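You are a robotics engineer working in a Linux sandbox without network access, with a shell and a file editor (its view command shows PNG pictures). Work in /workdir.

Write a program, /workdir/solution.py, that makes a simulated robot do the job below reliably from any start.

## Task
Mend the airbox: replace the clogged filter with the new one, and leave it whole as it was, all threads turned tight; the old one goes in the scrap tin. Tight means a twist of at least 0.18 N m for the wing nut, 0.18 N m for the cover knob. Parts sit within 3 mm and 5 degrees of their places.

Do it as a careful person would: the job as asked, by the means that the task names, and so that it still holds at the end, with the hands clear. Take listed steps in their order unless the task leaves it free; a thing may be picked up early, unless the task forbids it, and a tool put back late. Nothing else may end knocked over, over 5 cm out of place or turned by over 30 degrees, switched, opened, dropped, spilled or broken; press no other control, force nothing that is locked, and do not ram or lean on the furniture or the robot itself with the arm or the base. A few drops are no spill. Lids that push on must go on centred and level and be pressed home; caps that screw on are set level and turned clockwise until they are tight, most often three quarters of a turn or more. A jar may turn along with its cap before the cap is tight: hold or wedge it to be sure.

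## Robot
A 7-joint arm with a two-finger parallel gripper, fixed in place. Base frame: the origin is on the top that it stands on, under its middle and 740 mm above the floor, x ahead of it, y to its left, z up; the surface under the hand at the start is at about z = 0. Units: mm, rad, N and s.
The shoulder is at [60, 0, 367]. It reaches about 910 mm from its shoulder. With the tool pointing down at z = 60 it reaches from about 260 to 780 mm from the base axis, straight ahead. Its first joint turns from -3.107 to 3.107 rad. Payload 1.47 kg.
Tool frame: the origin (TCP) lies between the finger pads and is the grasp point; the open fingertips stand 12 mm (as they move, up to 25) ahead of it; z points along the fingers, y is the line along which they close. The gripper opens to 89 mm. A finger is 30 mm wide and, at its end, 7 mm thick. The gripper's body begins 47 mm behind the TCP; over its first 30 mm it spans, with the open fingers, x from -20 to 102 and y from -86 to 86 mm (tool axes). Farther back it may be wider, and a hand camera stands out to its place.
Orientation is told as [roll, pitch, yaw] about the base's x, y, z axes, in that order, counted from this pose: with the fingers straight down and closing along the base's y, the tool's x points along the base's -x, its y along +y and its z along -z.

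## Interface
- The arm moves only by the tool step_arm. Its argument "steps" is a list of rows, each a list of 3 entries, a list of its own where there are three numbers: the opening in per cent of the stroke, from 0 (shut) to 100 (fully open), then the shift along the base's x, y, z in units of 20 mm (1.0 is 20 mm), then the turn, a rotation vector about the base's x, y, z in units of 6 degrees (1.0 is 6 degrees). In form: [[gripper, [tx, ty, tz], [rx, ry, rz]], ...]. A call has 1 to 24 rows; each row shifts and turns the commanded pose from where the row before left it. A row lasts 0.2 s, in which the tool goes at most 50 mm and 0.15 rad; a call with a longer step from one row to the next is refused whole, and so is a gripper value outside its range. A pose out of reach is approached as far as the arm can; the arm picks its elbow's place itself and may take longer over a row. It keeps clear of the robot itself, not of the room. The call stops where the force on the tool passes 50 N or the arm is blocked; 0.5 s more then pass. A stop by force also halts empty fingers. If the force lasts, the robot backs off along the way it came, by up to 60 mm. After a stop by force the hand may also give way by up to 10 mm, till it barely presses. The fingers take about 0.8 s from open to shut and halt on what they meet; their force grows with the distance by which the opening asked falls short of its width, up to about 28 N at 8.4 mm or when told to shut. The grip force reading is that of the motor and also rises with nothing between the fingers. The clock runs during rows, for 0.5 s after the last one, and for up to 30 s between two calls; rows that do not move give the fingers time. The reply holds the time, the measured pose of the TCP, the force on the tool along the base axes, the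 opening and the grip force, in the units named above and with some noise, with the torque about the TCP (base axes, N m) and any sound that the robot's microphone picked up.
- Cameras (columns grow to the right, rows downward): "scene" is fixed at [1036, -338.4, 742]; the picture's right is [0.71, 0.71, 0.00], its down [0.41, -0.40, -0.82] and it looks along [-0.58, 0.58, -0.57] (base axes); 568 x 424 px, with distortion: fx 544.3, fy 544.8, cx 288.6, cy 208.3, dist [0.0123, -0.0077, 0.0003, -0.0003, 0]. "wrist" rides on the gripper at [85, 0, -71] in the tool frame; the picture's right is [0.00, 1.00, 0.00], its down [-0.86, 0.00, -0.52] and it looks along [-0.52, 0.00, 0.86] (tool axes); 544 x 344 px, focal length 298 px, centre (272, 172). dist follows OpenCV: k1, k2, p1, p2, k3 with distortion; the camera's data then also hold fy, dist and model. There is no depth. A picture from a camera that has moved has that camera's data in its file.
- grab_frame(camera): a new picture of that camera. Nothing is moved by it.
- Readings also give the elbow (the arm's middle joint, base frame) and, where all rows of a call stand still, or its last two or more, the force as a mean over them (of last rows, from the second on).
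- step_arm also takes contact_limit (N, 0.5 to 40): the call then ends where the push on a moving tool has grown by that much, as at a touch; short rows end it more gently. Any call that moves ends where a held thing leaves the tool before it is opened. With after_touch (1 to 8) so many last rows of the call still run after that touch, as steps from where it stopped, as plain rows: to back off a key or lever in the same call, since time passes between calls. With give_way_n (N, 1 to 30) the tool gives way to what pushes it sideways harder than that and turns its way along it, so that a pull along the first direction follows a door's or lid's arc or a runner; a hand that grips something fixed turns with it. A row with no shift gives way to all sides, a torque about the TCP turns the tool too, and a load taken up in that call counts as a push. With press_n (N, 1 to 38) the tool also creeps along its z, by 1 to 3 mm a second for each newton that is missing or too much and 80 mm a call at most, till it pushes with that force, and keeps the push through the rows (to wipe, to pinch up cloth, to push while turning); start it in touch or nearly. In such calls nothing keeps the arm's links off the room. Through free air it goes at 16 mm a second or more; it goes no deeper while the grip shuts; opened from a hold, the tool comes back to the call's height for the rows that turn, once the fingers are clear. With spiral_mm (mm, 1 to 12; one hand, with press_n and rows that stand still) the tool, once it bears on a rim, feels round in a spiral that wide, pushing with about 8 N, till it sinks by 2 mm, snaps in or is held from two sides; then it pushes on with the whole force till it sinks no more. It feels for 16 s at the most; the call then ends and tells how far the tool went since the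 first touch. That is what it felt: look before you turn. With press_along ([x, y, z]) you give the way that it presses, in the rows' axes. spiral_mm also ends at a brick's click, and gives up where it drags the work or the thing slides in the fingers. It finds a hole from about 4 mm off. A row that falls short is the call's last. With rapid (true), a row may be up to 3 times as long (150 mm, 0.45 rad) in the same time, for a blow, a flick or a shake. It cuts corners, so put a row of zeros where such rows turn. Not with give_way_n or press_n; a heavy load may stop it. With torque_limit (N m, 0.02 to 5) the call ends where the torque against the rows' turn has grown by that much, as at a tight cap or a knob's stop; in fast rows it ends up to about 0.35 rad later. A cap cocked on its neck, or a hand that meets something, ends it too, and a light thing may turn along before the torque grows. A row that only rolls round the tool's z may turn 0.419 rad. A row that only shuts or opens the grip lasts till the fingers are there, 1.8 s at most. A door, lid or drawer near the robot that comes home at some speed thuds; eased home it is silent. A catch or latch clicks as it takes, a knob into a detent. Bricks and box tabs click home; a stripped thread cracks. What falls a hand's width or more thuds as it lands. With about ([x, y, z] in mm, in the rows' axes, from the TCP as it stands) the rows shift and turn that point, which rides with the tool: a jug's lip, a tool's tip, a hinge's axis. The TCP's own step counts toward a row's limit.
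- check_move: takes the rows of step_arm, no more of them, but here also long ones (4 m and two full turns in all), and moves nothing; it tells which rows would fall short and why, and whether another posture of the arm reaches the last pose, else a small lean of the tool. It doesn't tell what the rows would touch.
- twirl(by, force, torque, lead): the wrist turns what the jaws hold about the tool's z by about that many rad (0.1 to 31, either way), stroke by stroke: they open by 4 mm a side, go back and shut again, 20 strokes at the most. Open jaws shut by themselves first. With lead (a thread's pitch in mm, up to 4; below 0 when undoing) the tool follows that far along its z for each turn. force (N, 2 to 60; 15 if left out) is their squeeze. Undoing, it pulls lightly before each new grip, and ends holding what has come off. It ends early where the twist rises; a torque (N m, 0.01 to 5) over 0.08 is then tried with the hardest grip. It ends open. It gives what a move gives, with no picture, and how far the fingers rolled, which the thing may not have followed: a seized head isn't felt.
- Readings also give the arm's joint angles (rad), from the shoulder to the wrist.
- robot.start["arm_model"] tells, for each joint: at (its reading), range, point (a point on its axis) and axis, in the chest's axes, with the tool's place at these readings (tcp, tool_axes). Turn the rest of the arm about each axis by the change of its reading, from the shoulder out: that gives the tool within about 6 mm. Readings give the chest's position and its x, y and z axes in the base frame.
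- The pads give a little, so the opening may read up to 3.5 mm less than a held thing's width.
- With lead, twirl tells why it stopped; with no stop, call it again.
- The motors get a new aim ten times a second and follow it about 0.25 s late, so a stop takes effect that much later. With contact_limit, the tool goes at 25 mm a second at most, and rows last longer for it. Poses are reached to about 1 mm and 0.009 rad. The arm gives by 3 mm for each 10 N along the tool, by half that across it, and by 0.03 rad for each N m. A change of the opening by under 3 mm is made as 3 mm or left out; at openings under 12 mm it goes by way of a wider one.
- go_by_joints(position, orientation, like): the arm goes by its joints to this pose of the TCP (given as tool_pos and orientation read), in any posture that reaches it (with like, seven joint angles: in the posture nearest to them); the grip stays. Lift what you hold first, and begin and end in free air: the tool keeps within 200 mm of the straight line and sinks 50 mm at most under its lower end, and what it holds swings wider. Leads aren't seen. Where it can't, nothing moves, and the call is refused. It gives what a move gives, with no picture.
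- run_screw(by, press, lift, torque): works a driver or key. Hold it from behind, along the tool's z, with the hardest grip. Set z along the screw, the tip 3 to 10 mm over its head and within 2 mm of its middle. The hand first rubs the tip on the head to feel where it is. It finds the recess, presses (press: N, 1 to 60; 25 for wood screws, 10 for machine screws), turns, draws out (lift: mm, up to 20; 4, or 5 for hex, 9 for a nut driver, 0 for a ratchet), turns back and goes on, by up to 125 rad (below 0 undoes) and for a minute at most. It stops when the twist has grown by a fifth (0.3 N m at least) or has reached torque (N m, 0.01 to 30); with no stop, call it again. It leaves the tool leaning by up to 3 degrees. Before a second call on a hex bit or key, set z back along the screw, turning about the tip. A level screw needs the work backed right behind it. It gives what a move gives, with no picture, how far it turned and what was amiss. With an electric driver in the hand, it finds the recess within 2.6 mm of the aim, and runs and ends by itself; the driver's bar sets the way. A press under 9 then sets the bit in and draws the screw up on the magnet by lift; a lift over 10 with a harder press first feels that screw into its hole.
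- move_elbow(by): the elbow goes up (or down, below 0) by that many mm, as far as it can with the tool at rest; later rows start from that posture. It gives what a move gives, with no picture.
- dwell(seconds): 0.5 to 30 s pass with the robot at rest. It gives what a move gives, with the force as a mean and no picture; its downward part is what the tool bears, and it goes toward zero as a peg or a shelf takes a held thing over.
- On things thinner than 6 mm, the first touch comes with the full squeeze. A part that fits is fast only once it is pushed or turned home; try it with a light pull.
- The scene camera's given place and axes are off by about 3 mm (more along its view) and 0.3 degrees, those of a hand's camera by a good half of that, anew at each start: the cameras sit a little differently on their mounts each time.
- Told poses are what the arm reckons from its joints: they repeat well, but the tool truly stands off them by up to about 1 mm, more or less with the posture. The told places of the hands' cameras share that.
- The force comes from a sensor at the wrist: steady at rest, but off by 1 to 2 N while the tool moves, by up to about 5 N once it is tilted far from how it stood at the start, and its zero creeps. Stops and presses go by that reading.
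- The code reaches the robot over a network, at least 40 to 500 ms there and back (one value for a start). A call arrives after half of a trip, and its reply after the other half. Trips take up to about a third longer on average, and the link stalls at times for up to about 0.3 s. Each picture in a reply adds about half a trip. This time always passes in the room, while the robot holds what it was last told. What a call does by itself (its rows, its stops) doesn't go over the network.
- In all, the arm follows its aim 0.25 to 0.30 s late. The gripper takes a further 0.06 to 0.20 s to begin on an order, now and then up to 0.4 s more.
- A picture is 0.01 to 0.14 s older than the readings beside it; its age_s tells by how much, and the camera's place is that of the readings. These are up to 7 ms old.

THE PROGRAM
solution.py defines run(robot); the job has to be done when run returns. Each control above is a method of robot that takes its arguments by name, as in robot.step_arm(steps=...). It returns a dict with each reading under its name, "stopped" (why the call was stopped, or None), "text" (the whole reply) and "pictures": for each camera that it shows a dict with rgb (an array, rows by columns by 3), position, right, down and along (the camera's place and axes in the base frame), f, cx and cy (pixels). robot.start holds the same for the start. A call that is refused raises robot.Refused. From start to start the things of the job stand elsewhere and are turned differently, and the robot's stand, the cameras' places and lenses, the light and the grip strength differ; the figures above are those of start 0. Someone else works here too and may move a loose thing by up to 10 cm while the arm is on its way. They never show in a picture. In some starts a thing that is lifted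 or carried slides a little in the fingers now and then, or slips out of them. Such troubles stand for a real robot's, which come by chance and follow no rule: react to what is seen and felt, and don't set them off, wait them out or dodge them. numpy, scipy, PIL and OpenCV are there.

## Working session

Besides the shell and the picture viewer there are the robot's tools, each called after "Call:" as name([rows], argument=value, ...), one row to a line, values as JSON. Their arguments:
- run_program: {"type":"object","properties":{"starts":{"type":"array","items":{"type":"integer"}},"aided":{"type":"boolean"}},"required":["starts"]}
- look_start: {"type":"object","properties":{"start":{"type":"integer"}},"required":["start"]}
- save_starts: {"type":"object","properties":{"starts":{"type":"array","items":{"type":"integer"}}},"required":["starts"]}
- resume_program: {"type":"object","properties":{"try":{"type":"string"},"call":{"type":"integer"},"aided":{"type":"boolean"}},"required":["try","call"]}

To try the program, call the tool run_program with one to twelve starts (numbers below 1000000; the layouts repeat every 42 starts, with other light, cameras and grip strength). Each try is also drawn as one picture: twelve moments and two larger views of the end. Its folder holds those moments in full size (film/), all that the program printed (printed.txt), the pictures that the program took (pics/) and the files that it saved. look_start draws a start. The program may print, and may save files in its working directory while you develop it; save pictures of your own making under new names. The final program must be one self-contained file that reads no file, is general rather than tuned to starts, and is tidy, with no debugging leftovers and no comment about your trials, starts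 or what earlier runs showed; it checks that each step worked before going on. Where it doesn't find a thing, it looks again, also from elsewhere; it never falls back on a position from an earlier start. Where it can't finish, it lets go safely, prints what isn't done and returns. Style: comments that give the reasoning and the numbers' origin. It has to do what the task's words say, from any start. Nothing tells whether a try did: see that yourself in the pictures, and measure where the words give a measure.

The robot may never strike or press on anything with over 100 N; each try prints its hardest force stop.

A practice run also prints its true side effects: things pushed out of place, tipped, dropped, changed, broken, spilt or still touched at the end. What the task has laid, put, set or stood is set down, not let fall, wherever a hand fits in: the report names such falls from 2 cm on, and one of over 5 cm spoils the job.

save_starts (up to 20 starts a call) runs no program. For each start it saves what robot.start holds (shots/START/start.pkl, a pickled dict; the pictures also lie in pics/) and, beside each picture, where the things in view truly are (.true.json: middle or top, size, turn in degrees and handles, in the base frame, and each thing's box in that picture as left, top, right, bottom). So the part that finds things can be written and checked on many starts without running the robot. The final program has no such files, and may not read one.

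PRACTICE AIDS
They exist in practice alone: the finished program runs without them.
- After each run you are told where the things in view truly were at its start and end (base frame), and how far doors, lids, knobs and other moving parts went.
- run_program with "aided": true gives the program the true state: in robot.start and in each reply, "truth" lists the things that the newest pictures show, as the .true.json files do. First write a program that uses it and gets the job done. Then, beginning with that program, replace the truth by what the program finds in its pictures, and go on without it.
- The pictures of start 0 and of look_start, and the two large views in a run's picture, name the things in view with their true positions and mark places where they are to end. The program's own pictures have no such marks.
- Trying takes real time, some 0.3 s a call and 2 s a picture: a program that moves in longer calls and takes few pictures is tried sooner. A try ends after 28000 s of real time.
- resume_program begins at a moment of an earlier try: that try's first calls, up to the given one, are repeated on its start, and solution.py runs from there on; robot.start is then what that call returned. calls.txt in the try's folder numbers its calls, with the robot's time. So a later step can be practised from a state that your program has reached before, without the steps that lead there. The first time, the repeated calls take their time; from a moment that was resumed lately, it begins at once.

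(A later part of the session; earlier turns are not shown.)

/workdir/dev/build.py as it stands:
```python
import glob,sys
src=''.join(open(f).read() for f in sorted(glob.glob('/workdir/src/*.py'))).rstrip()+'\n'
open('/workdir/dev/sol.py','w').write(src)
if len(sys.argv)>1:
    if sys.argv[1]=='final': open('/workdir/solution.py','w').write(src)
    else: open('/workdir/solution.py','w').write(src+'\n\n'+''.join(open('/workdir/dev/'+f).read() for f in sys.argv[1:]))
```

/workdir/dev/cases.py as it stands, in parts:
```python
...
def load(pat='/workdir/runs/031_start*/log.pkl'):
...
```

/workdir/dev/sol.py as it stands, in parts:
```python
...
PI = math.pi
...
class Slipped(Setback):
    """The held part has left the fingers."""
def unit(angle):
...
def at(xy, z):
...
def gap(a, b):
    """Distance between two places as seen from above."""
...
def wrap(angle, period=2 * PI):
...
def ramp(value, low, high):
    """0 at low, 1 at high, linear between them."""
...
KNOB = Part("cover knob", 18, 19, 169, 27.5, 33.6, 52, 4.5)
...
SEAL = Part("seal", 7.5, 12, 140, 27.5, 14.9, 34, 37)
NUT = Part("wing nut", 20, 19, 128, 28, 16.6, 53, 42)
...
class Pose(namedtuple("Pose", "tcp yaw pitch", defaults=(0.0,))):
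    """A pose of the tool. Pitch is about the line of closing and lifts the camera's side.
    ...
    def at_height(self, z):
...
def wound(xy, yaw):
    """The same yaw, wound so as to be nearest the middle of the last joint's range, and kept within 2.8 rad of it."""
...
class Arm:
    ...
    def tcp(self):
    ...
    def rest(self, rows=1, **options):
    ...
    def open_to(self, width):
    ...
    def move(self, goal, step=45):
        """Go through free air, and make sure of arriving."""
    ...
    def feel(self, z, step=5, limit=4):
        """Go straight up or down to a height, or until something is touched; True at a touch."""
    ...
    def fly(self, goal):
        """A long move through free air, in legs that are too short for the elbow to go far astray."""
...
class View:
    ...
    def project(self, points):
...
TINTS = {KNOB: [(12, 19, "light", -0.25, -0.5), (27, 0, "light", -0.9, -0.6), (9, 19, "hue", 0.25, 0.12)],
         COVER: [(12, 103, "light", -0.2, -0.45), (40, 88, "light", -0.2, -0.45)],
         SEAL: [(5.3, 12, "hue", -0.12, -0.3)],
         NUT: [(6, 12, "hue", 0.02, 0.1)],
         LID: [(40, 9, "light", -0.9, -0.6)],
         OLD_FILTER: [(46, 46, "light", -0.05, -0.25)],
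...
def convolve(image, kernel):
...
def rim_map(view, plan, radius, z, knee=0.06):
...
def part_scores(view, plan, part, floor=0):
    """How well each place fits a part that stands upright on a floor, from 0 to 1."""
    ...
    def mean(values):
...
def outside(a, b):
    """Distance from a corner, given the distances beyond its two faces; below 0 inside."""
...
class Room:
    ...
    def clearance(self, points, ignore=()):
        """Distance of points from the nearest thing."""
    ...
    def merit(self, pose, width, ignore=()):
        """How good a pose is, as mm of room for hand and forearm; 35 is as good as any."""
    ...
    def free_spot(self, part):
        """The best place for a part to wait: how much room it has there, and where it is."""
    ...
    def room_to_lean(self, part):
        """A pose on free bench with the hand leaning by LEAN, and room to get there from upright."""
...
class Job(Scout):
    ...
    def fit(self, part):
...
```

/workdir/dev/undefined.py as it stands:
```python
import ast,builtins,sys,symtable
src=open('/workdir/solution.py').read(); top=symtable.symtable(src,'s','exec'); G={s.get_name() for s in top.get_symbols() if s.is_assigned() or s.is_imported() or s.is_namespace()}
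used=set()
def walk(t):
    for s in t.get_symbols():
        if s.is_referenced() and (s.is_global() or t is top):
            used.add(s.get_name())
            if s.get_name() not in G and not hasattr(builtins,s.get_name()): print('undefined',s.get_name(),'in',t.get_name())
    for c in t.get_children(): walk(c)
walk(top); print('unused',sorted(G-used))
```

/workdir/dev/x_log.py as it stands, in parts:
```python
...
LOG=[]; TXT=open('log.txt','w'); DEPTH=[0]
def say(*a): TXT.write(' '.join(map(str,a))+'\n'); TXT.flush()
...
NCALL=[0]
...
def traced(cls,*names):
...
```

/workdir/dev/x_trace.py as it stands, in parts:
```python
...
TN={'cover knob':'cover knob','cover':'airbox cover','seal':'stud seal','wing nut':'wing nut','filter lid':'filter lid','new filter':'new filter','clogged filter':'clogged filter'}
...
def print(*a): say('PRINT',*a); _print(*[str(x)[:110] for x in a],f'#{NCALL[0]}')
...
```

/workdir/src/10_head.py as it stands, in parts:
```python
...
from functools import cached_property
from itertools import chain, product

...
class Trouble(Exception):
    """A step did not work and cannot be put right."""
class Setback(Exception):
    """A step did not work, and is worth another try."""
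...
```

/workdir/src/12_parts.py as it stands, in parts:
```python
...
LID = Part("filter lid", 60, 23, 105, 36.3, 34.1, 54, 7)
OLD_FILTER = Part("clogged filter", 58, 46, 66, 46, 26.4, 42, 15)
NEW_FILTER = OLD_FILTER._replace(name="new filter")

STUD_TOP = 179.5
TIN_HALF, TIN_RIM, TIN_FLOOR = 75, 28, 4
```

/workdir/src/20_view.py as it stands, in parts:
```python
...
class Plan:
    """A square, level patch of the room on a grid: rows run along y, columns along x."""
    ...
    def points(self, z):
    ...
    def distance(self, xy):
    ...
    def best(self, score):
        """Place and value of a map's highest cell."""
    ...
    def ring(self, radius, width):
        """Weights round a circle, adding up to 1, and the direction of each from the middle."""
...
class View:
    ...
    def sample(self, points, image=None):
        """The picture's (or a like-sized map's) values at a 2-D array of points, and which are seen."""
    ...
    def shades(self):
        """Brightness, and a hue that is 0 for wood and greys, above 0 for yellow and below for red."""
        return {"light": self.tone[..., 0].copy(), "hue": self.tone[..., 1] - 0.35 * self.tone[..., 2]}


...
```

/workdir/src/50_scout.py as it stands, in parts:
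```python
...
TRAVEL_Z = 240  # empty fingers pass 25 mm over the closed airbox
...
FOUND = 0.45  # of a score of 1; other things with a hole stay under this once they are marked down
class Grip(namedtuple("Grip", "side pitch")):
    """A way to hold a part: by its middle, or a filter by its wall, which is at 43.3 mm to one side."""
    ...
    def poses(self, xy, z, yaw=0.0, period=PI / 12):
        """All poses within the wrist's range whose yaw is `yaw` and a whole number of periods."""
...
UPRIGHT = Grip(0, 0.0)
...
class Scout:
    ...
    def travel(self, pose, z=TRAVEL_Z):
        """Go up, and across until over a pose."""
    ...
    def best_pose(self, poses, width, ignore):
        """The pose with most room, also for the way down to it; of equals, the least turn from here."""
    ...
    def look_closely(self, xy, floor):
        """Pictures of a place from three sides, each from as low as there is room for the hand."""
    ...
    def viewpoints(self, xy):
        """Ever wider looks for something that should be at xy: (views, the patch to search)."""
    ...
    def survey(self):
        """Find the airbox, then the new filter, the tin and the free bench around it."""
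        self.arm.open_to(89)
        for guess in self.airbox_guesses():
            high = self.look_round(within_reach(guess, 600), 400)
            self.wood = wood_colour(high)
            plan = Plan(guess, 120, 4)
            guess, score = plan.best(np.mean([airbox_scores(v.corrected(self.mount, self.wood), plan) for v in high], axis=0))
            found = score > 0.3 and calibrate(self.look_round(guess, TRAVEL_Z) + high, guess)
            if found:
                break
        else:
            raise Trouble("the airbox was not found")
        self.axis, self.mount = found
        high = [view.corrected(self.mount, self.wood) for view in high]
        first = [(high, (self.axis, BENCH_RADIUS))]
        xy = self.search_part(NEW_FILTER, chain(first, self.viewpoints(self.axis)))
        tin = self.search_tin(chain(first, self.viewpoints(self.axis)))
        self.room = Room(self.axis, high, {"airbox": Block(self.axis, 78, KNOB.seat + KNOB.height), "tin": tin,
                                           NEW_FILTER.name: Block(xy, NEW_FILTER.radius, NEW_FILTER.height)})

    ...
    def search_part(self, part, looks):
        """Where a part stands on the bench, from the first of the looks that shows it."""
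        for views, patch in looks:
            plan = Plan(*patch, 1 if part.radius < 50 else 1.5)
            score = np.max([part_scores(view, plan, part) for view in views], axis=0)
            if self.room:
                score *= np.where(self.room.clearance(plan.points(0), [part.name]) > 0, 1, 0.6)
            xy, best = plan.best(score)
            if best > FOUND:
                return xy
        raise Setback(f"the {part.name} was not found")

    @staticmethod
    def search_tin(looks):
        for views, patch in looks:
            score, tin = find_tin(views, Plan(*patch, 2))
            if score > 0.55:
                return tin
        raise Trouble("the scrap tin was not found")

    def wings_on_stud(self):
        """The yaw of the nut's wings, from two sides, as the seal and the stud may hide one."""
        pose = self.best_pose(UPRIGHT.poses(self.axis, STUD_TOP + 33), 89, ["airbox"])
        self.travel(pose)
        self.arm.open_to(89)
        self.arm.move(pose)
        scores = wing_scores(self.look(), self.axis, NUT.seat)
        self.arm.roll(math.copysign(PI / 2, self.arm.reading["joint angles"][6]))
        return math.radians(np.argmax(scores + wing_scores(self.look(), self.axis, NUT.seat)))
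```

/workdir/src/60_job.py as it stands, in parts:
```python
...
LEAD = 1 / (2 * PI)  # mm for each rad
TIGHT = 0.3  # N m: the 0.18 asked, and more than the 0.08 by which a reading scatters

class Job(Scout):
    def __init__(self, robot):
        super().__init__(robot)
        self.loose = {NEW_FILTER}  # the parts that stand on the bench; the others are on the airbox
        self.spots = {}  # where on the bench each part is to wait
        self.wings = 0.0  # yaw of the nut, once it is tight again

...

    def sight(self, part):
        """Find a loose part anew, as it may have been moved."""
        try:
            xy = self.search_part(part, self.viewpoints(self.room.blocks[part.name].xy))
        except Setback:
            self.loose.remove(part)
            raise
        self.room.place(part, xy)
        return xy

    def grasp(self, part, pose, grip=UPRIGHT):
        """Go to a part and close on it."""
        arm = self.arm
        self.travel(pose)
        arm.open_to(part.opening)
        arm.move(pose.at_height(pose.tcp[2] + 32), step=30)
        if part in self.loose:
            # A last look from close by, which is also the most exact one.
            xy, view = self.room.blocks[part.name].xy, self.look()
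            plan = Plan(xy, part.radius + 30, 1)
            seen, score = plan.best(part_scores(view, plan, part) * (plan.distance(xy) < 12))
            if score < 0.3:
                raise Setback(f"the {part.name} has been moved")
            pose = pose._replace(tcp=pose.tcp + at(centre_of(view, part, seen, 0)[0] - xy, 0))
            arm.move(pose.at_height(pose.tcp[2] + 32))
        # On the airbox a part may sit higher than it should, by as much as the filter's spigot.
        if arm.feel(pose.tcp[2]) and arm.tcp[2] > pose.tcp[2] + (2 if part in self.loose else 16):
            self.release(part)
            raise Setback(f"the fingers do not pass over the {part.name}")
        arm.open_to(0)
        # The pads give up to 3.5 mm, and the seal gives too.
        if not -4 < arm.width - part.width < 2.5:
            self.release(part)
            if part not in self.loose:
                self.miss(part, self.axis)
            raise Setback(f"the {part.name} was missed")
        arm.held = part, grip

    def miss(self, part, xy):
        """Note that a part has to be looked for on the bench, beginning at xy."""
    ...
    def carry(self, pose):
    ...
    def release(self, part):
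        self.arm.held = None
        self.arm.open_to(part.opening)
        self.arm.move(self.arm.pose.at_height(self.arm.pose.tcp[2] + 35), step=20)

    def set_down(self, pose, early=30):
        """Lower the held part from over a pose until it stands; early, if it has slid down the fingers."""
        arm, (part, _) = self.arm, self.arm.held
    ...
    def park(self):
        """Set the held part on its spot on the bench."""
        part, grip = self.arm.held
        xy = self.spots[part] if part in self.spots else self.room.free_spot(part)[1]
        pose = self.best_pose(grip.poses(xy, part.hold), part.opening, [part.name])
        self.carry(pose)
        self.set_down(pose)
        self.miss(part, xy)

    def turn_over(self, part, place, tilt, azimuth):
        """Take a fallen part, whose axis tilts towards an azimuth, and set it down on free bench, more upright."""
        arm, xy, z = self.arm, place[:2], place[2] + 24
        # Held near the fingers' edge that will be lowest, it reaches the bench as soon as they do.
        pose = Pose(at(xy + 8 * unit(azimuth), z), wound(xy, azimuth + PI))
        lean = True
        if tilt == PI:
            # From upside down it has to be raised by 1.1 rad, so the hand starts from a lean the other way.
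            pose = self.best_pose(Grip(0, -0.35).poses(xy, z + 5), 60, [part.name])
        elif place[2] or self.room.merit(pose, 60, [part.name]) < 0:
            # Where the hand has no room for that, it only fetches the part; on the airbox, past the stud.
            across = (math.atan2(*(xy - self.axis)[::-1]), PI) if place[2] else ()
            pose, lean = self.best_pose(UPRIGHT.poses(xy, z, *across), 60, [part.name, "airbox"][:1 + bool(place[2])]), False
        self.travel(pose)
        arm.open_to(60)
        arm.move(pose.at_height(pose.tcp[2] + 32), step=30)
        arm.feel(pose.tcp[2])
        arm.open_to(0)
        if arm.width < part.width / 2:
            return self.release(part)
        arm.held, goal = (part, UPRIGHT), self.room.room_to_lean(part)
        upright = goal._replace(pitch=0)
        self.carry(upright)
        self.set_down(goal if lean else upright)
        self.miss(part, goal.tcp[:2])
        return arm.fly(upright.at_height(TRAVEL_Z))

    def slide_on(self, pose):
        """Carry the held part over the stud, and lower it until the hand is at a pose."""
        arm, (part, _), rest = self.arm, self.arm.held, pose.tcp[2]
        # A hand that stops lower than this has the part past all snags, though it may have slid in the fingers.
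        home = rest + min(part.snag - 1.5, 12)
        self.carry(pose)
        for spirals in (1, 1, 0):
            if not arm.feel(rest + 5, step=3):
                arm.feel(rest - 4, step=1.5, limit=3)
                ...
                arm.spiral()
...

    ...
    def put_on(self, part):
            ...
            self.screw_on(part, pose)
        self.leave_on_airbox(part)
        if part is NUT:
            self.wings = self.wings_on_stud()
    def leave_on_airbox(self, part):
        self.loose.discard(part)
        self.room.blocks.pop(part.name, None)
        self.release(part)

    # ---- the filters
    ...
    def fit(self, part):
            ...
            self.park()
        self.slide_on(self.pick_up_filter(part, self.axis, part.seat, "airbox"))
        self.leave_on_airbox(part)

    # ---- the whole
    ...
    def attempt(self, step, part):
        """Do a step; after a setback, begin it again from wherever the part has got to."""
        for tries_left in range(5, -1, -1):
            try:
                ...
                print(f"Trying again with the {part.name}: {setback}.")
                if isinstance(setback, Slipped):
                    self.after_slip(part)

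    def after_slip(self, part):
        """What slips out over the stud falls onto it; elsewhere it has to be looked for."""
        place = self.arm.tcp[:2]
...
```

View /tmp/a.png

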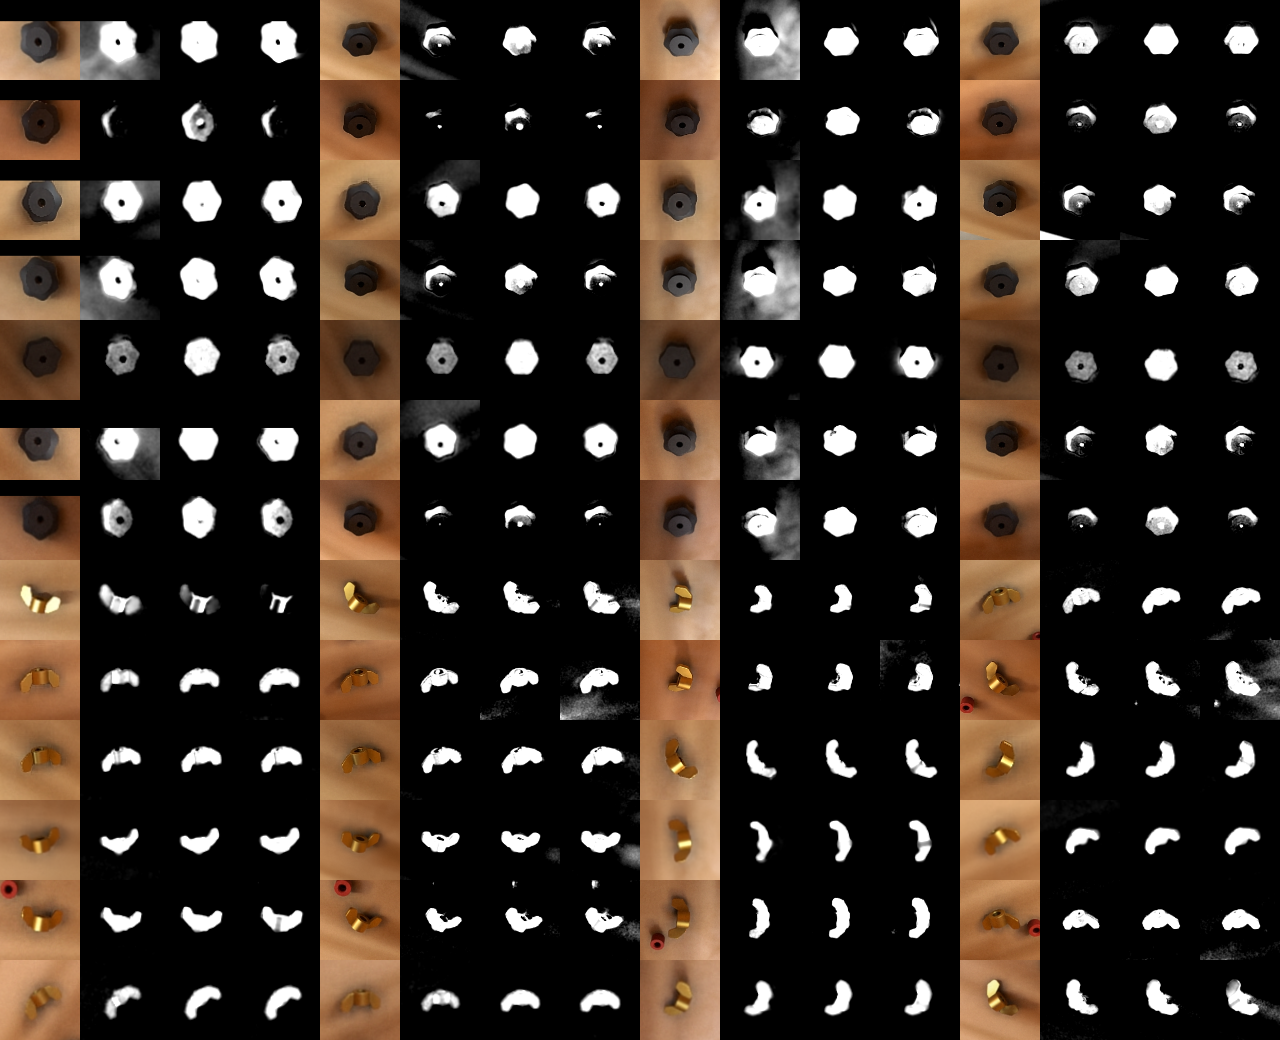

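```bash
cd /workdir && python3 - <<'EOF'
import re
p='src/20_view.py'; s=open(p).read()
s=s.replace('''        """Brightness, and a hue that is 0 for wood and greys, above 0 for yellow and below for red."""
        return {"light": self.tone[..., 0].copy(), "hue": self.tone[..., 1] - 0.35 * self.tone[..., 2]}
''','''        """Three measures that are 0 for wood.

        Hue is above 0 for yellow, below for red and 0 for greys; black is high for dark
        greys, but not for shadows, which keep the wood's colour.
        """
        red, green, blue = self.tone.transpose(2, 0, 1)
        return {"light": red.copy(), "hue": green - 0.35 * blue, "black": blue - 0.6 * red}
''')
open(p,'w').write(s)
open('src/35_fallen.py','w').write('''# ---------------------------------------------------------------- fallen parts

def drum(radius, *heights):
    return np.array([at(radius * unit(k * PI / 8), z) for k in range(16) for z in heights])


WING = np.array([(x, y, z) for x in (-1.5, 1.5)
                 for y, z in ((8, 2), (12, 2), (19, 8), (20, 16), (18, 19), (13.5, 18), (8, 11))])
# The small parts topple when they fall. pieces: convex bodies that make up the part.
# rests: the ways in which it can lie, as (spin about its axis, tilt). colour: as in TINTS.
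Shape = namedtuple("Shape", "pieces rests colour")
SHAPES = {KNOB: Shape([drum(11, 0, 5), drum(16.3, 5, 19)], [(0, 0), (0, PI / 2), (0, PI)], ("black", 0.5, 0.9)),
          SEAL: Shape([drum(7.5, 0, 12)], [(0, 0), (0, PI / 2)], ("hue", -0.12, -0.3)),
          NUT: Shape([drum(8.3, 0, 12), WING, WING * [1, -1, 1]],
                     [(0, 0), (-0.44, PI / 2), (0.44, PI / 2), (0, 2.32)], ("hue", 0.05, 0.18))}
Lie = namedtuple("Lie", "xy floor tilt azimuth")  # the part's top leans towards the azimuth


def colour_map(view, plan, part, z):
    """How much each place on a level plane has a small part's colour, and which places are seen."""
    shade, fails, passes = SHAPES[part].colour
    tone, seen = view.sample(plan.points(z), view.shades[shade])
    return ramp(tone, fails, passes) * seen, seen


def blob_scores(view, plan, part, floor):
    """For each place, how far it is a patch of a small part's colour that stands alone."""
    colour, _ = colour_map(view, plan, part, floor + part.height / 2)
    inside, around = (convolve(colour, plan.ring(*ring)[0]) for ring in ((0, 4), (part.radius + 14, 2)))
    return inside * ramp(around, 0.6, 0.1)


def lie_of(views, part, xy, floor):
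    """How a small part near xy lies, and how well its silhouettes then match the pictures, from 0 to 1."""
    plan, patch, z = Plan(xy, 60, 1), Plan((0, 0), part.radius + 12, 1), floor + part.height / 2
    colours = [colour_map(view, plan, part, z) for view in views]
    area = sum(convolve(colour, patch.distance((0, 0)) < patch.n) for colour, _ in colours)
    fits = []
    for (spin, tilt), azimuth in product(SHAPES[part].rests, np.arange(36) * PI / 18):
        turn = Rotation.from_euler("zyz", [spin, tilt, azimuth])
        pieces = [turn.apply(piece - [0, 0, part.height / 2]) for piece in SHAPES[part].pieces]
        middle = at(xy, floor - np.vstack(pieces)[:, 2].min())
        both, either = 0, area + 1
        for view, (colour, seen) in zip(views, colours):
            silhouette = np.zeros(patch.x.shape, np.uint8)
            for piece in pieces:
                rays = piece + middle - view.origin
                cells = (view.origin + rays * (z - view.origin[2]) / rays[:, 2:])[:, :2] - xy + patch.n
                cv2.fillConvexPoly(silhouette, cv2.convexHull(np.int32(np.round(16 * cells))), 1, shift=4)
            both, either = both + convolve(colour, silhouette), either + convolve(seen, silhouette)
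        place, score = plan.best(2 * both / either * (plan.distance(xy) < 25))
        fits.append((score, Lie(place, floor, tilt, azimuth)))
    return max(fits, key=lambda fit: fit[0])


''')
EOF
python3 dev/build.py >/dev/null
cat > dev/t_lie.py <<'EOF'
from cases import *
import time,sol
C=load(); rng=np.random.default_rng(0)
for P in (KNOB,SEAL,NUT):
    if len(sys.argv)>1 and sys.argv[1] not in P.name: continue
    out=[]
    for k,c in C.items():
        if c['name']!=P.name: continue
        t=c['t']; xy=np.array(t['centre'][:2]); t0=time.time()
        sh=SHAPES[P]; per={}
        for tl in sorted({r[1] for r in sh.rests}):
            SHAPES[P]=sh._replace(rests=[r for r in sh.rests if r[1]==tl]); per[round(math.degrees(tl))]=lie_of(c['views'][-3:],P,xy+rng.uniform(-5,5,2)*0,0)
        SHAPES[P]=sh; best=max(per,key=lambda a:per[a][0]); s,l=per[best]
        az='' if c['az'] is None or not l.tilt else f" az{math.degrees(wrap(l.azimuth-c['az'],PI if P is SEAL else 2*PI)):.0f}"
        out.append(f"{k[0][9:]}/{k[1]} t{t['tilt']}{'' if abs(best-t['tilt'])<5 else ' WRONG'} "+'/'.join(f'{100*v[0]:.0f}' for v in per.values())+f" d{gap(l.xy,xy):.0f}"+az)
    print(P.name,round(time.time()-t0,2),' | '.join(out))
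EOF
cd dev && python3 t_lie.py
```

```text
cover knob 0.88 0/11 t0 WRONG 91/86/92 d0 az25 | 0/15 t180 86/82/89 d1 | 0/19 t90 71/81/69 d4 | 0/23 t0 WRONG 88/85/89 d0 | 10/11 t0 WRONG 86/86/87 d1 az-10 | 10/15 t180 77/77/80 d1 | 10/19 t0 WRONG 85/85/86 d1 | 10/23 t180 77/77/81 d1 | 13/11 t0 88/86/86 d1 | 13/15 t0 83/83/83 d1 | 13/19 t180 88/86/90 d2 | 13/23 t90 74/81/68 d1 | 3/11 t0 WRONG 85/85/86 d1 az5 | 3/15 t0 WRONG 85/83/86 d1 | 3/19 t0 WRONG 85/83/86 d1 | 3/23 t0 WRONG 85/83/86 d1 | 4/11 t0 WRONG 87/85/87 d1 az-5 | 4/15 t180 85/82/88 d1 | 4/19 t90 76/84/71 d3 | 4/23 t0 WRONG 86/84/86 d2 | 5/11 t0 WRONG 91/87/91 d4 az95 | 8/11 t0 WRONG 89/86/90 d1 az-5 | 8/15 t0 WRONG 85/83/87 d1 | 8/19 t180 86/85/89 d1 | 8/23 t90 71/81/71 d1 | 9/11 t0 WRONG 83/83/84 d1 az-10 | 9/15 t180 77/77/81 d1 | 9/19 t90 73/80/68 d4 | 9/23 t0 WRONG 81/81/82 d1
seal 0.47 0/33 t90 89/93 d0 az5 | 0/37 t0 94/91 d0 | 0/41 t0 94/91 d0 | 0/45 t90 88/93 d0 | 0/49 t90 89/93 d0 | 10/31 t90 90/93 d1 az10 | 10/35 t0 95/92 d1 | 10/39 t0 93/91 d1 | 10/43 t90 90/93 d1 | 10/47 t0 94/92 d1 | 13/31 t90 90/94 d1 az-5 | 13/35 t0 95/91 d2 | 13/39 t0 95/91 d1 | 13/43 t90 90/93 d1 | 13/47 t90 90/94 d1 | 3/31 t90 89/91 d1 az15 | 3/35 t90 88/91 d1 | 3/39 t0 91/90 d0 | 4/31 t90 89/93 d1 az-5 | 4/35 t0 94/91 d1 | 4/39 t0 93/91 d2 | 4/43 t90 89/93 d1 | 4/47 t90 90/93 d1 | 8/31 t90 88/93 d2 az5 | 8/35 t0 94/91 d1 | 8/39 t0 94/91 d2 | 8/43 t90 89/93 d1 | 8/47 t0 92/91 d1 | 9/31 t90 89/91 d1 az5 | 9/35 t90 89/91 d2 | 9/39 t0 92/91 d1 | 9/43 t90 89/91 d1 | 9/47 t90 88/93 d1
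wing nut 1.07 0/56 t90 70/81/76 d1 az-10 | 0/60 t0 69/56/57 d0 | 10/54 t90 68/80/73 d2 az-5 | 10/58 t0 75/59/63 d2 | 10/62 t0 73/61/63 d1 | 10/66 t0 68/57/58 d2 | 10/70 t90 67/80/72 d1 | 13/54 t0 53/39/42 d2 | 13/58 t0 58/46/47 d1 | 13/62 t90 69/83/76 d2 | 3/48 t90 69/81/77 d1 az15 | 3/52 t0 71/58/59 d1 | 3/56 t0 80/65/67 d1 | 3/60 t90 66/76/71 d0 | 3/64 t90 72/84/79 d0 | 8/54 t0 70/56/60 d1 | 8/58 t0 80/63/66 d1 | 8/62 t90 70/85/77 d2 | 8/66 t133 74/76/84 d1 | 9/54 t90 67/78/74 d1 az0 | 9/58 t0 68/56/58 d1 | 9/62 t90 71/82/74 d2 | 9/66 t90 67/82/72 d1 | 9/70 t133 73/76/83 d2
```

```bash
cd /workdir/dev && cat > t_boss.py <<'EOF'
from cases import *
import sol
C=load()
for k,c in C.items():
    if c['name']!=KNOB.name or c['t']['tilt']==90: continue
    xy=np.array(c['t']['centre'][:2]); plan=Plan(xy,25,0.5); out=[]
    for r in (10,10.5,11,11.5,12):
        m=np.mean([rim_map(v,plan,r,19) for v in c['views'][-3:]],axis=0)*(plan.distance(xy)<3); out.append(f'{m.max():.2f}')
    m=[(rim_map(v,plan,11,19)*(plan.distance(xy)<3)).max() for v in c['views'][-3:]]
    print(k[0][9:],k[1],c['t']['tilt'],*out,np.round(m,2))
EOF
python3 t_boss.py | sort -k3,3n
```

```text
0 11 0 0.10 0.14 0.20 0.26 0.31 [0.29 0.25 0.27]
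0 23 0 0.10 0.14 0.17 0.23 0.29 [0.28 0.22 0.25]
10 11 0 0.16 0.20 0.24 0.28 0.33 [0.32 0.24 0.18]
10 19 0 0.16 0.22 0.25 0.28 0.33 [0.29 0.26 0.21]
13 11 0 0.14 0.19 0.23 0.25 0.30 [0.2  0.23 0.25]
13 15 0 0.12 0.17 0.21 0.26 0.31 [0.28 0.18 0.2 ]
3 11 0 0.10 0.15 0.21 0.26 0.31 [0.32 0.2  0.2 ]
3 15 0 0.12 0.16 0.21 0.26 0.31 [0.17 0.23 0.31]
3 19 0 0.14 0.19 0.24 0.29 0.34 [0.3  0.22 0.28]
3 23 0 0.14 0.19 0.24 0.29 0.33 [0.27 0.19 0.29]
4 11 0 0.17 0.23 0.26 0.32 0.36 [0.23 0.23 0.34]
4 23 0 0.15 0.19 0.22 0.25 0.30 [0.3  0.25 0.15]
5 11 0 0.34 0.33 0.33 0.36 0.39 [0.36 0.35 0.31]
8 11 0 0.14 0.19 0.24 0.27 0.32 [0.26 0.3  0.27]
8 15 0 0.17 0.19 0.21 0.26 0.29 [0.31 0.28 0.21]
9 11 0 0.17 0.21 0.25 0.29 0.33 [0.27 0.22 0.32]
9 23 0 0.15 0.20 0.25 0.30 0.33 [0.28 0.22 0.24]
0 15 180 0.44 0.64 0.72 0.70 0.69 [0.75 0.74 0.7 ]
10 15 180 0.45 0.64 0.75 0.72 0.67 [0.75 0.81 0.78]
10 23 180 0.47 0.68 0.77 0.74 0.69 [0.76 0.81 0.81]
13 19 180 0.44 0.58 0.65 0.63 0.56 [0.66 0.62 0.75]
4 15 180 0.42 0.61 0.74 0.73 0.66 [0.77 0.75 0.71]
8 19 180 0.45 0.60 0.69 0.68 0.63 [0.6  0.74 0.76]
9 15 180 0.48 0.66 0.75 0.73 0.66 [0.78 0.79 0.75]
```

```bash
cd /workdir && python3 - <<'EOF'
p='src/35_fallen.py'; s=open(p).read()
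s=s.replace('''Shape([drum(11, 0, 5), drum(16.3, 5, 19)], [(0, 0), (0, PI / 2), (0, PI)], ("black", 0.5, 0.9))''','''Shape([drum(BOSS, 0, 5), drum(15.5, 5, 19)], [(0, PI / 2)], ("black", 0.5, 0.9))''')
s=s.replace("Shape([drum(7.5, 0, 12)], [(0, 0), (0, PI / 2)],","Shape([drum(7.5, 0, 12)], [(0, PI / 2)],")
s=s.replace('WING = np','BOSS = 11  # radius of the boss under the knob\nWING = np')
s=s.replace('''    """How a small part near xy lies, and how well its silhouettes then match the pictures, from 0 to 1."""
    plan, patch, z = Plan(xy, 60, 1), Plan((0, 0), part.radius + 12, 1), floor + part.height / 2
''','''    """How a small part near xy lies, from pictures taken all round it; None if it is not there."""
    plan = Plan(xy, 60, 1)
    near = plan.distance(xy) < 25
    place, score = plan.best(np.mean([part_scores(view, plan, part, floor) for view in views], axis=0) * near)
    if score > 0.3:
        # Upside down the knob shows a hole too, but with the boss round it: 0.7 against 0.25.
        boss = np.mean([rim_map(view, plan, BOSS, floor + part.height) for view in views], axis=0)
        return Lie(place, floor, PI * (part is KNOB and boss[plan.distance(place) < 2].max() > 0.45), 0)
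    fit, lie = silhouette_fit(views, part, plan, floor)
    return lie if fit > 0.6 else None


def silhouette_fit(views, part, plan, floor):
    """The lie near a plan's middle whose silhouettes overlap most with the part's colour, and by how much."""
    xy, patch, z = plan.centre, Plan((0, 0), part.radius + 12, 1), floor + part.height / 2
''')
open(p,'w').write(s)
EOF
python3 dev/build.py >/dev/null
cat > dev/t_lie.py <<'EOF'
from cases import *
import time,sol
C=load(); rng=np.random.default_rng(0); ims=[]
for P in (KNOB,SEAL,NUT):
    if len(sys.argv)>1 and sys.argv[1] not in P.name: continue
    out=[]
    for k,c in C.items():
        if c['name']!=P.name: continue
        t=c['t']; xy=np.array(t['centre'][:2]); g=xy+rng.uniform(-8,8,2); V=c['views'][-3:]; plan=Plan(g,60,1)
        l=lie_of(V,P,g,0); up=(np.mean([part_scores(v,plan,P,0) for v in V],axis=0)*(plan.distance(g)<25)).max()
        boss=np.mean([rim_map(v,plan,BOSS,19) for v in V],axis=0)[plan.distance(l.xy)<2].max()
        fit=silhouette_fit(V,P,plan,0)[0] if t['tilt'] in (90,133) else 0
        az='' if c['az'] is None or not l.tilt else f" az{math.degrees(wrap(l.azimuth-c['az'],PI if P is SEAL else 2*PI)):.0f}"
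        v=c['views'][0]; wide=Plan(xy,190,2); bl=blob_scores(v,wide,P,0)
        out.append(f"t{t['tilt']}{'' if abs(math.degrees(l.tilt)-t['tilt'])<5 else ' WRONG'} u{100*up:.0f} "+(f'f{100*fit:.0f}' if fit else f'b{100*boss:.0f}'*(P is KNOB))+f" d{gap(l.xy,xy):.0f}"+az+f" B{100*bl[wide.distance(xy)<12].max():.0f}/{100*bl[wide.distance(xy)>30].max():.0f}")
        if P is KNOB and t['tilt']==90:
            row=[]
            for v in V:
                im=cv2.resize(np.uint8(v.rgb),None,fx=2,fy=2); pr=lambda p:tuple(int(2*a+.5) for a in v.project(p)); m=at(l.xy,16); q=pr(m)
                cv2.arrowedLine(im,q,pr(m+at(25*unit(l.azimuth),0)),(0,255,0),1); row.append(im[q[1]-80:q[1]+80,q[0]-80:q[0]+80])
            ims.append(np.hstack(row))
    print(P.name,' | '.join(out))
if ims: cv2.imwrite('/tmp/a.png',np.vstack([np.hstack(ims[i:i+2]) for i in (0,2,3)])[...,::-1])
EOF
cd dev && python3 t_lie.py
```

```text
cover knob t0 u100 b15 d1 B100/51 | t180 u100 b65 d1 B100/32 | t90 u8 f83 d2 B99/36 | t0 u100 b14 d1 B100/30 | t0 u100 b10 d1 B100/93 | t180 u100 b71 d1 B93/14 | t0 u100 b9 d1 B100/77 | t180 u100 b75 d0 B91/22 | t0 u100 b6 d1 B100/19 | t0 u100 b9 d1 B97/11 | t180 u100 b59 d2 B100/0 | t90 u16 f83 d4 B99/35 | t0 u100 b13 d1 B100/24 | t0 u100 b10 d2 B99/14 | t0 u98 b11 d1 B100/17 | t0 u100 b9 d1 B100/11 | t0 u100 b12 d1 B100/42 | t180 u100 b67 d1 B100/19 | t90 u16 f86 d3 B99/40 | t0 u100 b8 d1 B100/15 | t0 u100 b15 d3 B100/69 | t0 u100 b15 d1 B100/22 | t0 u100 b12 d1 B100/11 | t180 u100 b65 d1 B100/31 | t90 u4 f84 d2 B99/26 | t0 u100 b10 d1 B100/24 | t180 u100 b71 d1 B100/17 | t90 u12 f82 d4 B98/20 | t0 u100 b15 d1 B99/75
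seal t90 u1 f93 d0 az5 B88/5 | t0 u100  d2 B88/7 | t0 u100  d2 B89/5 | t90 u1 f93 d0 B86/13 | t90 u1 f94 d0 B86/18 | t90 u1 f94 d1 az10 B91/11 | t0 u100  d1 B90/12 | t0 u100  d2 B91/6 | t90 u0 f93 d1 B88/18 | t0 u100  d2 B90/8 | t90 u1 f94 d2 az-5 B90/23 | t0 u100  d2 B90/9 | t0 u100  d2 B89/3 | t90 u4 f94 d1 B84/1 | t90 u2 f93 d1 B90/2 | t90 u1 f91 d0 az5 B88/2 | t90 u3 f90 d1 B85/4 | t0 u100  d1 B88/0 | t90 u0 f93 d0 az5 B89/82 | t0 u100  d1 B85/75 | t0 u100  d1 B91/80 | t90 u0 f94 d1 B72/8 | t90 u0 f93 d1 B86/71 | t90 u2 f92 d1 az5 B88/10 | t0 u100  d0 B88/9 | t0 u100  d1 B89/16 | t90 u1 f92 d1 B88/4 | t0 u100  d1 B87/20 | t90 u0 f92 d1 az5 B89/5 | t90 u0 f91 d2 B88/4 | t0 u99  d2 B88/7 | t90 u0 f91 d1 B89/3 | t90 u0 f92 d2 B86/10
wing nut t90 u0 f81 d1 az-10 B72/91 | t0 u94  d0 B70/89 | t90 u0 f80 d1 az-15 B72/97 | t0 u97  d2 B28/96 | t0 u100  d1 B26/96 | t0 u100  d2 B32/100 | t90 u0 f79 d1 B90/98 | t0 u96  d2 B32/98 | t0 u99  d2 B25/96 | t90 u0 f83 d2 B86/96 | t90 u0 f81 d1 az25 B88/37 | t0 u93  d1 B53/100 | t0 u98  d2 B43/23 | t90 u0 f76 d0 B80/38 | t90 u0 f83 d1 B83/56 | t0 u88  d0 B47/40 | t0 u89  d1 B51/30 | t90 u0 f85 d2 B88/35 | t133 u3 f84 d1 B89/99 | t90 u0 f78 d2 az0 B65/29 | t0 u83  d1 B47/31 | t90 u0 f82 d2 B85/32 | t90 u0 f81 d2 B83/36 | t133 u3 f83 d1 B53/34
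```

View /tmp/a.png

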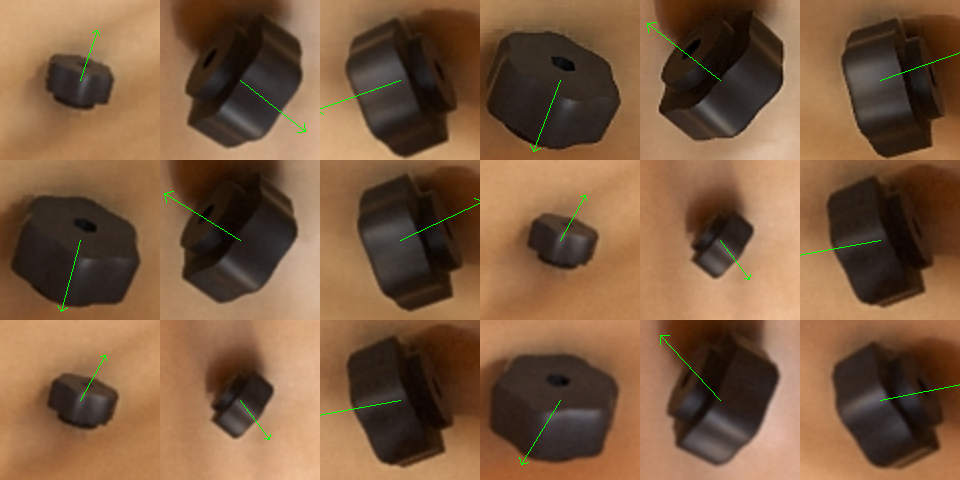

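```bash
cd /workdir/dev && cat > t_side.py <<'EOF'
from cases import *
C=load(); rows=[]
for k,c in C.items():
    if c['name']!=KNOB.name or c['t']['tilt']!=90: continue
    xy=np.array(c['t']['centre'][:2]); plan=Plan(xy,32,0.45); row=[]
    for v in c['views'][-3:]:
        im,_=v.sample(plan.points(17)); b,_=v.sample(plan.points(17),v.shades['black']); l,_=v.sample(plan.points(17),v.shades['light'])
        row+=[np.uint8(255*(im/255)**.6)]+[cv2.cvtColor(np.uint8(255*x),cv2.COLOR_GRAY2RGB) for x in (ramp(b,0,1.6),ramp(b,.5,.9))]
    rows.append(np.hstack(row)); print(k,c['t']['size'],c['t']['yaw'])
cv2.imwrite('/tmp/a.png',np.vstack(rows)[...,::-1])
EOF
python3 t_side.py
```

```text
('031_start0', 19) [34.0, 34.0, 19.0] 135.0
('031_start13', 23) [34.0, 34.0, 19.0] -44.0
('031_start4', 19) [34.0, 34.0, 19.0] 134.0
('031_start8', 23) [34.0, 34.0, 19.0] 133.0
('031_start9', 19) [34.0, 34.0, 19.0] 150.0
```

View /tmp/a.png

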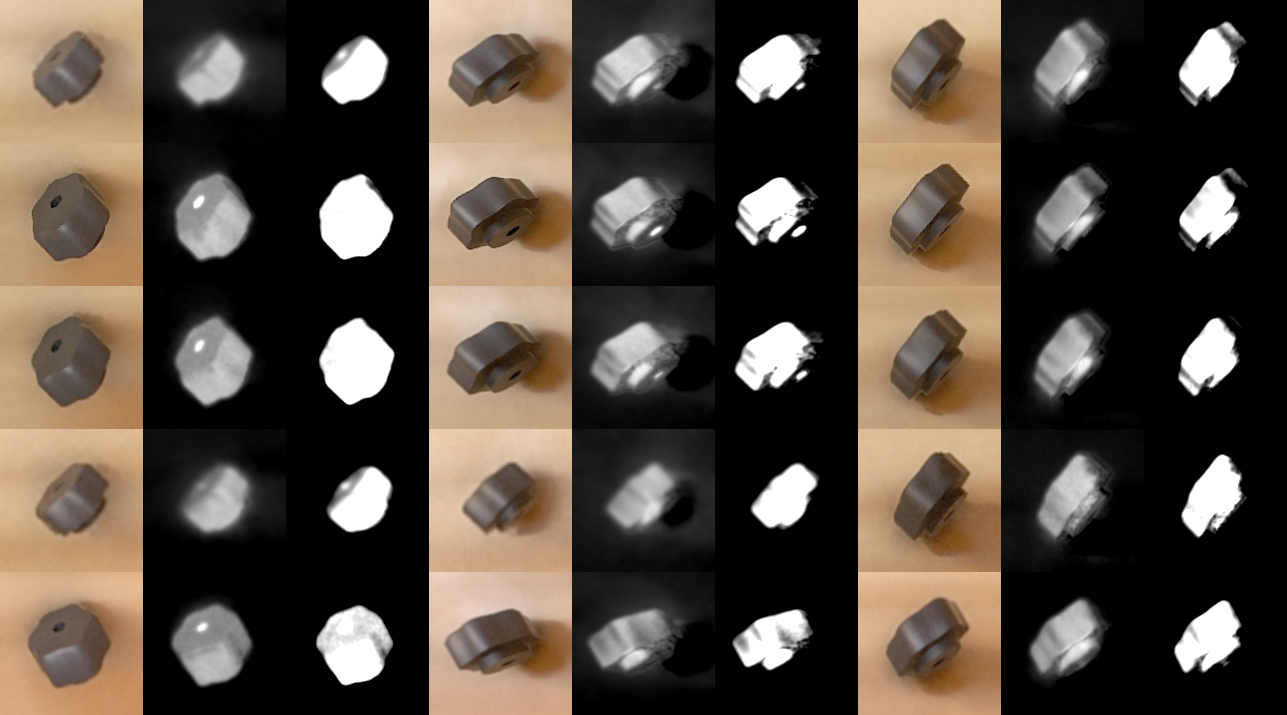

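```bash
cd /workdir && python3 - <<'EOF'
p='src/35_fallen.py'; s=open(p).read()
s=s.replace('''    return inside * ramp(around, 0.6, 0.1)''','''    return inside * ramp(around, 0.6, 0.1)''')
open(p,'w').write(s)

p='src/12_parts.py'; s=open(p).read()
s=s.replace("STUD_TOP = 179.5\n","STUD_TOP, LID_TOP = 179.5, 114.6\n")
open(p,'w').write(s)

p='src/10_head.py'; s=open(p).read()
s=s.replace("import chain, product","import chain, islice, product")
open(p,'w').write(s)

p='src/50_scout.py'; s=open(p).read()
s=s.replace('''            if best > FOUND:
                return xy
        raise Setback(f"the {part.name} was not found")
''','''            if best > FOUND:
                return xy
        return None

    def search_fallen(self, part):
        """How a small part lies, by a close look at each lone patch of its colour."""
        # The nut and the seal are carried over the lid, and may also lodge on the stud's end.
        perches, tried = () if part is KNOB else ((STUD_TOP - 7, 10), (LID_TOP, LID.radius)), []
        for views, patch in self.viewpoints(self.room.blocks[part.name].xy):
            plan = Plan(*patch, 1)
            floors = [(0, self.room.clearance(plan.points(0), [part.name]) > 0)]
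            for floor, allowed in floors + [(z, plan.distance(self.axis) < radius) for z, radius in perches]:
                score = allowed * np.max([scores(view, plan, part, floor) for view in views
                                          for scores in (blob_scores, part_scores)], axis=0)
                for xy in (xy for xy, z in tried if z == floor):
                    score *= plan.distance(xy) > 20
                xy, best = plan.best(score)
                lie = best > FOUND and lie_of(self.look_closely(xy, floor), part, xy, floor)
                if lie:
                    return lie
                tried += [(xy, floor)] * (best > FOUND)
        return None
''')
s=s.replace('''        xy = self.search_part(NEW_FILTER, chain(first, self.viewpoints(self.axis)))
''','''        xy = self.search_part(NEW_FILTER, chain(first, self.viewpoints(self.axis)))
        if xy is None:
            raise Trouble("the new filter was not found")
''')
open(p,'w').write(s)

p='src/60_job.py'; s=open(p).read()
a=s.index('    def sight('); b=s.index('    def grasp(')
s=s[:a]+'''    def sight(self, part):
        """Find a loose part anew, as it may have been moved; a small one may also have toppled."""
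        looks = self.viewpoints(self.room.blocks[part.name].xy)
        if part in SHAPES:
            looks = islice(looks, 0 if part in self.fallen else 1)
        xy = self.search_part(part, looks)
        if xy is None and part in SHAPES:
            xy = self.stand_up(part)
        if xy is None:
            self.leave_on_airbox(part)
            raise Setback(f"the {part.name} was not found")
        self.room.place(part, xy)
        return xy

'''+s[b:]
a=s.index('    def turn_over('); b=s.index('    def slide_on(')
s=s[:a]+'''    def stand_up(self, part):
        """Get a small part to stand on the bench with room round it; returns where, or None if it is lost."""
        top = np.zeros(3)
        self.fallen.add(part)
        for _ in range(8):
            lie = self.search_fallen(part)
            if not lie:
                return None
            self.room.place(part, lie.xy)
            # On its side the knob's ends look much alike; but its top is where the last turn left it.
            if part is KNOB and top[:2] @ unit(lie.azimuth) < 0:
                lie = lie._replace(azimuth=lie.azimuth + PI)
            room = max(self.room.merit(pose, part.opening, [part.name]) for pose in UPRIGHT.poses(lie.xy, part.hold))
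            if not lie.tilt and not lie.floor and room > 0:
                self.fallen.remove(part)
                return lie.xy
            top = self.turn_over(part, lie)
        raise Trouble(f"the {part.name} cannot be stood up")

    def turn_over(self, part, lie):
        """Take a fallen part to free bench, and lean the hand to raise it; returns where its top then points."""
        arm, lean = self.arm, self.room.room_to_lean(part)
        top = at(math.sin(lie.tilt) * unit(lie.azimuth), math.cos(lie.tilt))
        yaws, ignore = lie.azimuth + np.arange(12) * PI / 6, [part.name]
        if lie.floor:
            # On the airbox the fingers have to close past the stud, with the hand's body on the outside.
            yaws, ignore = [math.atan2(*(self.axis - lie.xy)[::-1])], [part.name, "airbox"]
        options = []
        for yaw, pitch, leaning in product(yaws, (0, -0.35, 0.35), (False, True)):
            # Held at the corner of the pads that is lowest, the part reaches the bench as soon as they do.
            hold = Pose(lie.xy, yaw, pitch).axes @ [-8 if pitch >= 0 else 4, 0, 18]
            height = lie.floor + 24 * math.cos(pitch) + 15 * abs(math.sin(pitch))
            pose = Pose(at(lie.xy - hold[:2], height), wound(lie.xy, yaw), pitch)
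            after = (lean.turn * pose.turn.inv()).apply(top) if leaning else top
            # Room comes first; then the top is to end high, and a pitch has to be worth its poorer hold.
            options.append((min(self.room.merit(pose, WIDE, ignore), 3) + after[2] - abs(pitch) / 2, pose, leaning, after))
        _, pose, leaning, after = max(options, key=lambda option: option[0])
        self.approach(pose, WIDE, ignore)
        arm.feel(pose.tcp[2])
        arm.open_to(0)
        if arm.width < part.width / 2:
            self.release(part)
            return top
        arm.held = part, Grip(0, pose.pitch)
        if not leaning:
            self.park()
            return np.zeros(3)
        upright = lean._replace(pitch=0)
        self.carry(upright)
        self.set_down(lean)
        self.miss(part, lean.tcp[:2])
        arm.fly(upright.at_height(TRAVEL_Z))
        return after

'''+s[b:]
s=s.replace('''    def grasp(self, part, pose, grip=UPRIGHT):
        """Go to a part and close on it."""
        arm = self.arm
        self.travel(pose)
        arm.open_to(part.opening)
        arm.move(pose.at_height(pose.tcp[2] + 32), step=30)
''','''    def approach(self, pose, opening, ignore):
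        """Bring the open hand to 32 mm over a pose; by feel, where the room for it is scant."""
        arm, z = self.arm, pose.tcp[2] + 32
        self.travel(pose)
        arm.open_to(opening)
        if self.room.merit(pose, opening, ignore) < 5 and arm.feel(z):
            arm.move(pose.at_height(TRAVEL_Z))
            raise Setback("something is in the hand's way")
        arm.move(pose.at_height(z), step=30)

    def grasp(self, part, pose, grip=UPRIGHT):
        """Go to a part and close on it."""
        arm = self.arm
        self.approach(pose, part.opening, [part.name if part in self.loose else "airbox"])
''')
s=s.replace('''        self.spots = {}  # where''','''        self.fallen = set()  # those that may not be standing upright
        self.spots = {}  # where''')
s=s.replace('''        xy = self.spots[part] if part in self.spots else self.room.free_spot(part)[1]
        pose = self.best_pose(grip.poses(xy, part.hold), part.opening, [part.name])
''','''        xy = self.spots.get(part)
        if xy is None or self.room.clearance(at(xy, 0), [part.name]) < part.radius:
            xy = self.spots[part] = self.room.free_spot(part)[1]
        pose = self.best_pose(grip.poses(xy, part.hold), part.opening, [part.name])
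''')
s=s.replace('''        self.leave_on_airbox(part)
        if part is NUT:''','''        self.release(part)
        self.leave_on_airbox(part)
        if part is NUT:''')
s=s.replace('''        self.room.blocks.pop(part.name, None)
        self.release(part)
''','''        self.room.blocks.pop(part.name, None)
''')
s=s.replace('''part.seat, "airbox"))
        self.leave_on_airbox(part)''','''part.seat, "airbox"))
        self.release(part)
        self.leave_on_airbox(part)''')
s=s.replace('''        self.arm.open_to(part.opening)
        if gap(place, self.axis) < (50 if part.radius == OLD_FILTER.radius else 4):
            self.loose.discard(part)
''','''        self.arm.open_to(part.opening)
        self.fallen.add(part)
        if gap(place, self.axis) < (50 if part.radius == OLD_FILTER.radius else 4):
            self.leave_on_airbox(part)
''')
s=s.replace("TIGHT = 0.3","WIDE = 60  # opening that passes over a small part however it lies\nTIGHT = 0.3")
open(p,'w').write(s)
EOF
grep -n "leave_on_airbox\|def miss" -A0 src/60_job.py; sed -n '/def leave_on_airbox/,/+4p/p' src/60_job.py | head -5
```

```text
36:            self.leave_on_airbox(part)
--
77:    def miss(self, part, xy):
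--
271:        self.leave_on_airbox(part)
--
275:    def leave_on_airbox(self, part):
--
324:        self.leave_on_airbox(part)
--
357:            self.leave_on_airbox(part)
    def leave_on_airbox(self, part):
        self.loose.discard(part)
        self.room.blocks.pop(part.name, None)

    # ---- the filters
```

```bash
cd /workdir && python3 - <<'EOF'
p='src/60_job.py'; s=open(p).read()
s=s.replace('''        for _ in range(8):
            lie = self.search_fallen(part)''','''        for turns in range(8):
            lie = self.search_fallen(part)''')
s=s.replace('''            if not lie.tilt and not lie.floor and room > 0:
                self.fallen.remove(part)
                return lie.xy''','''            if not lie.tilt and not lie.floor and (room > 0 or turns):
                return lie.xy''')
s=s.replace('''        self.arm.open_to(part.opening)
        self.fallen.add(part)
''','''        self.arm.open_to(part.opening)
''')
s=s.replace('''                if isinstance(setback, Slipped):
                    self.after_slip(part)
''','''                if isinstance(setback, Slipped):
                    self.after_slip(part)
                if isinstance(setback, Slipped) or tries_left < TRIES - 1:
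                    self.fallen.add(part)
''')
s=s.replace("for tries_left in range(5, -1, -1):","for tries_left in reversed(range(TRIES)):")
s=s.replace("TIGHT = 0.3","TRIES = 7  # for each step\nTIGHT = 0.3")
s=s.replace('''            hold = Pose(lie.xy, yaw, pitch).axes @ [-8 if pitch >= 0 else 4, 0, 18]
            height = lie.floor + 24 * math.cos(pitch) + 15 * abs(math.sin(pitch))
            pose = Pose(at(lie.xy - hold[:2], height), wound(lie.xy, yaw), pitch)
''','''            pose = Pose(at(lie.xy, lie.floor + 24 * math.cos(pitch) + 15 * abs(math.sin(pitch))), wound(lie.xy, yaw), pitch)
            pose = pose._replace(tcp=pose.tcp - at(pose.axes @ [-8 if pitch >= 0 else 4, 0, 18], 0))
''')
open(p,'w').write(s)
EOF
cat > dev/x_drop2.py <<'EOF'
# ======== development: let small parts fall on purpose, once each way
import random
traced(Job,'turn_over','look_closely','stand_up')
_lie=lie_of
def lie_of(views,part,xy,floor):
    r=_lie(views,part,xy,floor); t=[x for x in LOG[-1]['truth'] if x['name']==TN[part.name]]
    say('LIE',part.name,xy.round().tolist(),floor,'->',r and (r.xy.round().tolist(),round(math.degrees(r.tilt)),round(math.degrees(r.azimuth))),'true',t and (t[0]['centre'],t[0]['tilt']),f'#{NCALL[0]}'); return r
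DONE=set()
def let_fall(self,pose):
    arm=self.arm; part=arm.held[0]; arm.fly(pose); arm.held=None; arm.open_to(60); arm.rest(4); raise Slipped('let fall')
_sd=Job.set_down
def sd(self,pose,early=30):
    part=self.arm.held[0]; random.seed(int(self.axis.sum()*1000)+len(part.name))
    if part in SHAPES and (part,0) not in DONE:
        DONE.add((part,0)); let_fall(self,pose.at_height(pose.tcp[2]+random.uniform(50,110)))
    return _sd(self,pose,early)
Job.set_down=sd
_so=Job.slide_on
def so(self,pose):
    part=self.arm.held[0]; random.seed(int(self.axis.sum()*1000)+len(part.name))
    if part in (NUT,SEAL) and (part,1) not in DONE:
        DONE.add((part,1)); r=random.choice((2,35,40)); p=pose._replace(tcp=pose.tcp+at(r*unit(pose.yaw+PI),0)); self.carry(p)
        let_fall(self,p.at_height(part.hold+(185 if r<10 else 140)))
    return _so(self,pose)
Job.slide_on=so
EOF
python3 dev/build.py x_log.py x_trace.py x_drop2.py && python3 dev/undefined.py
```

```text
unused ['STK']
```

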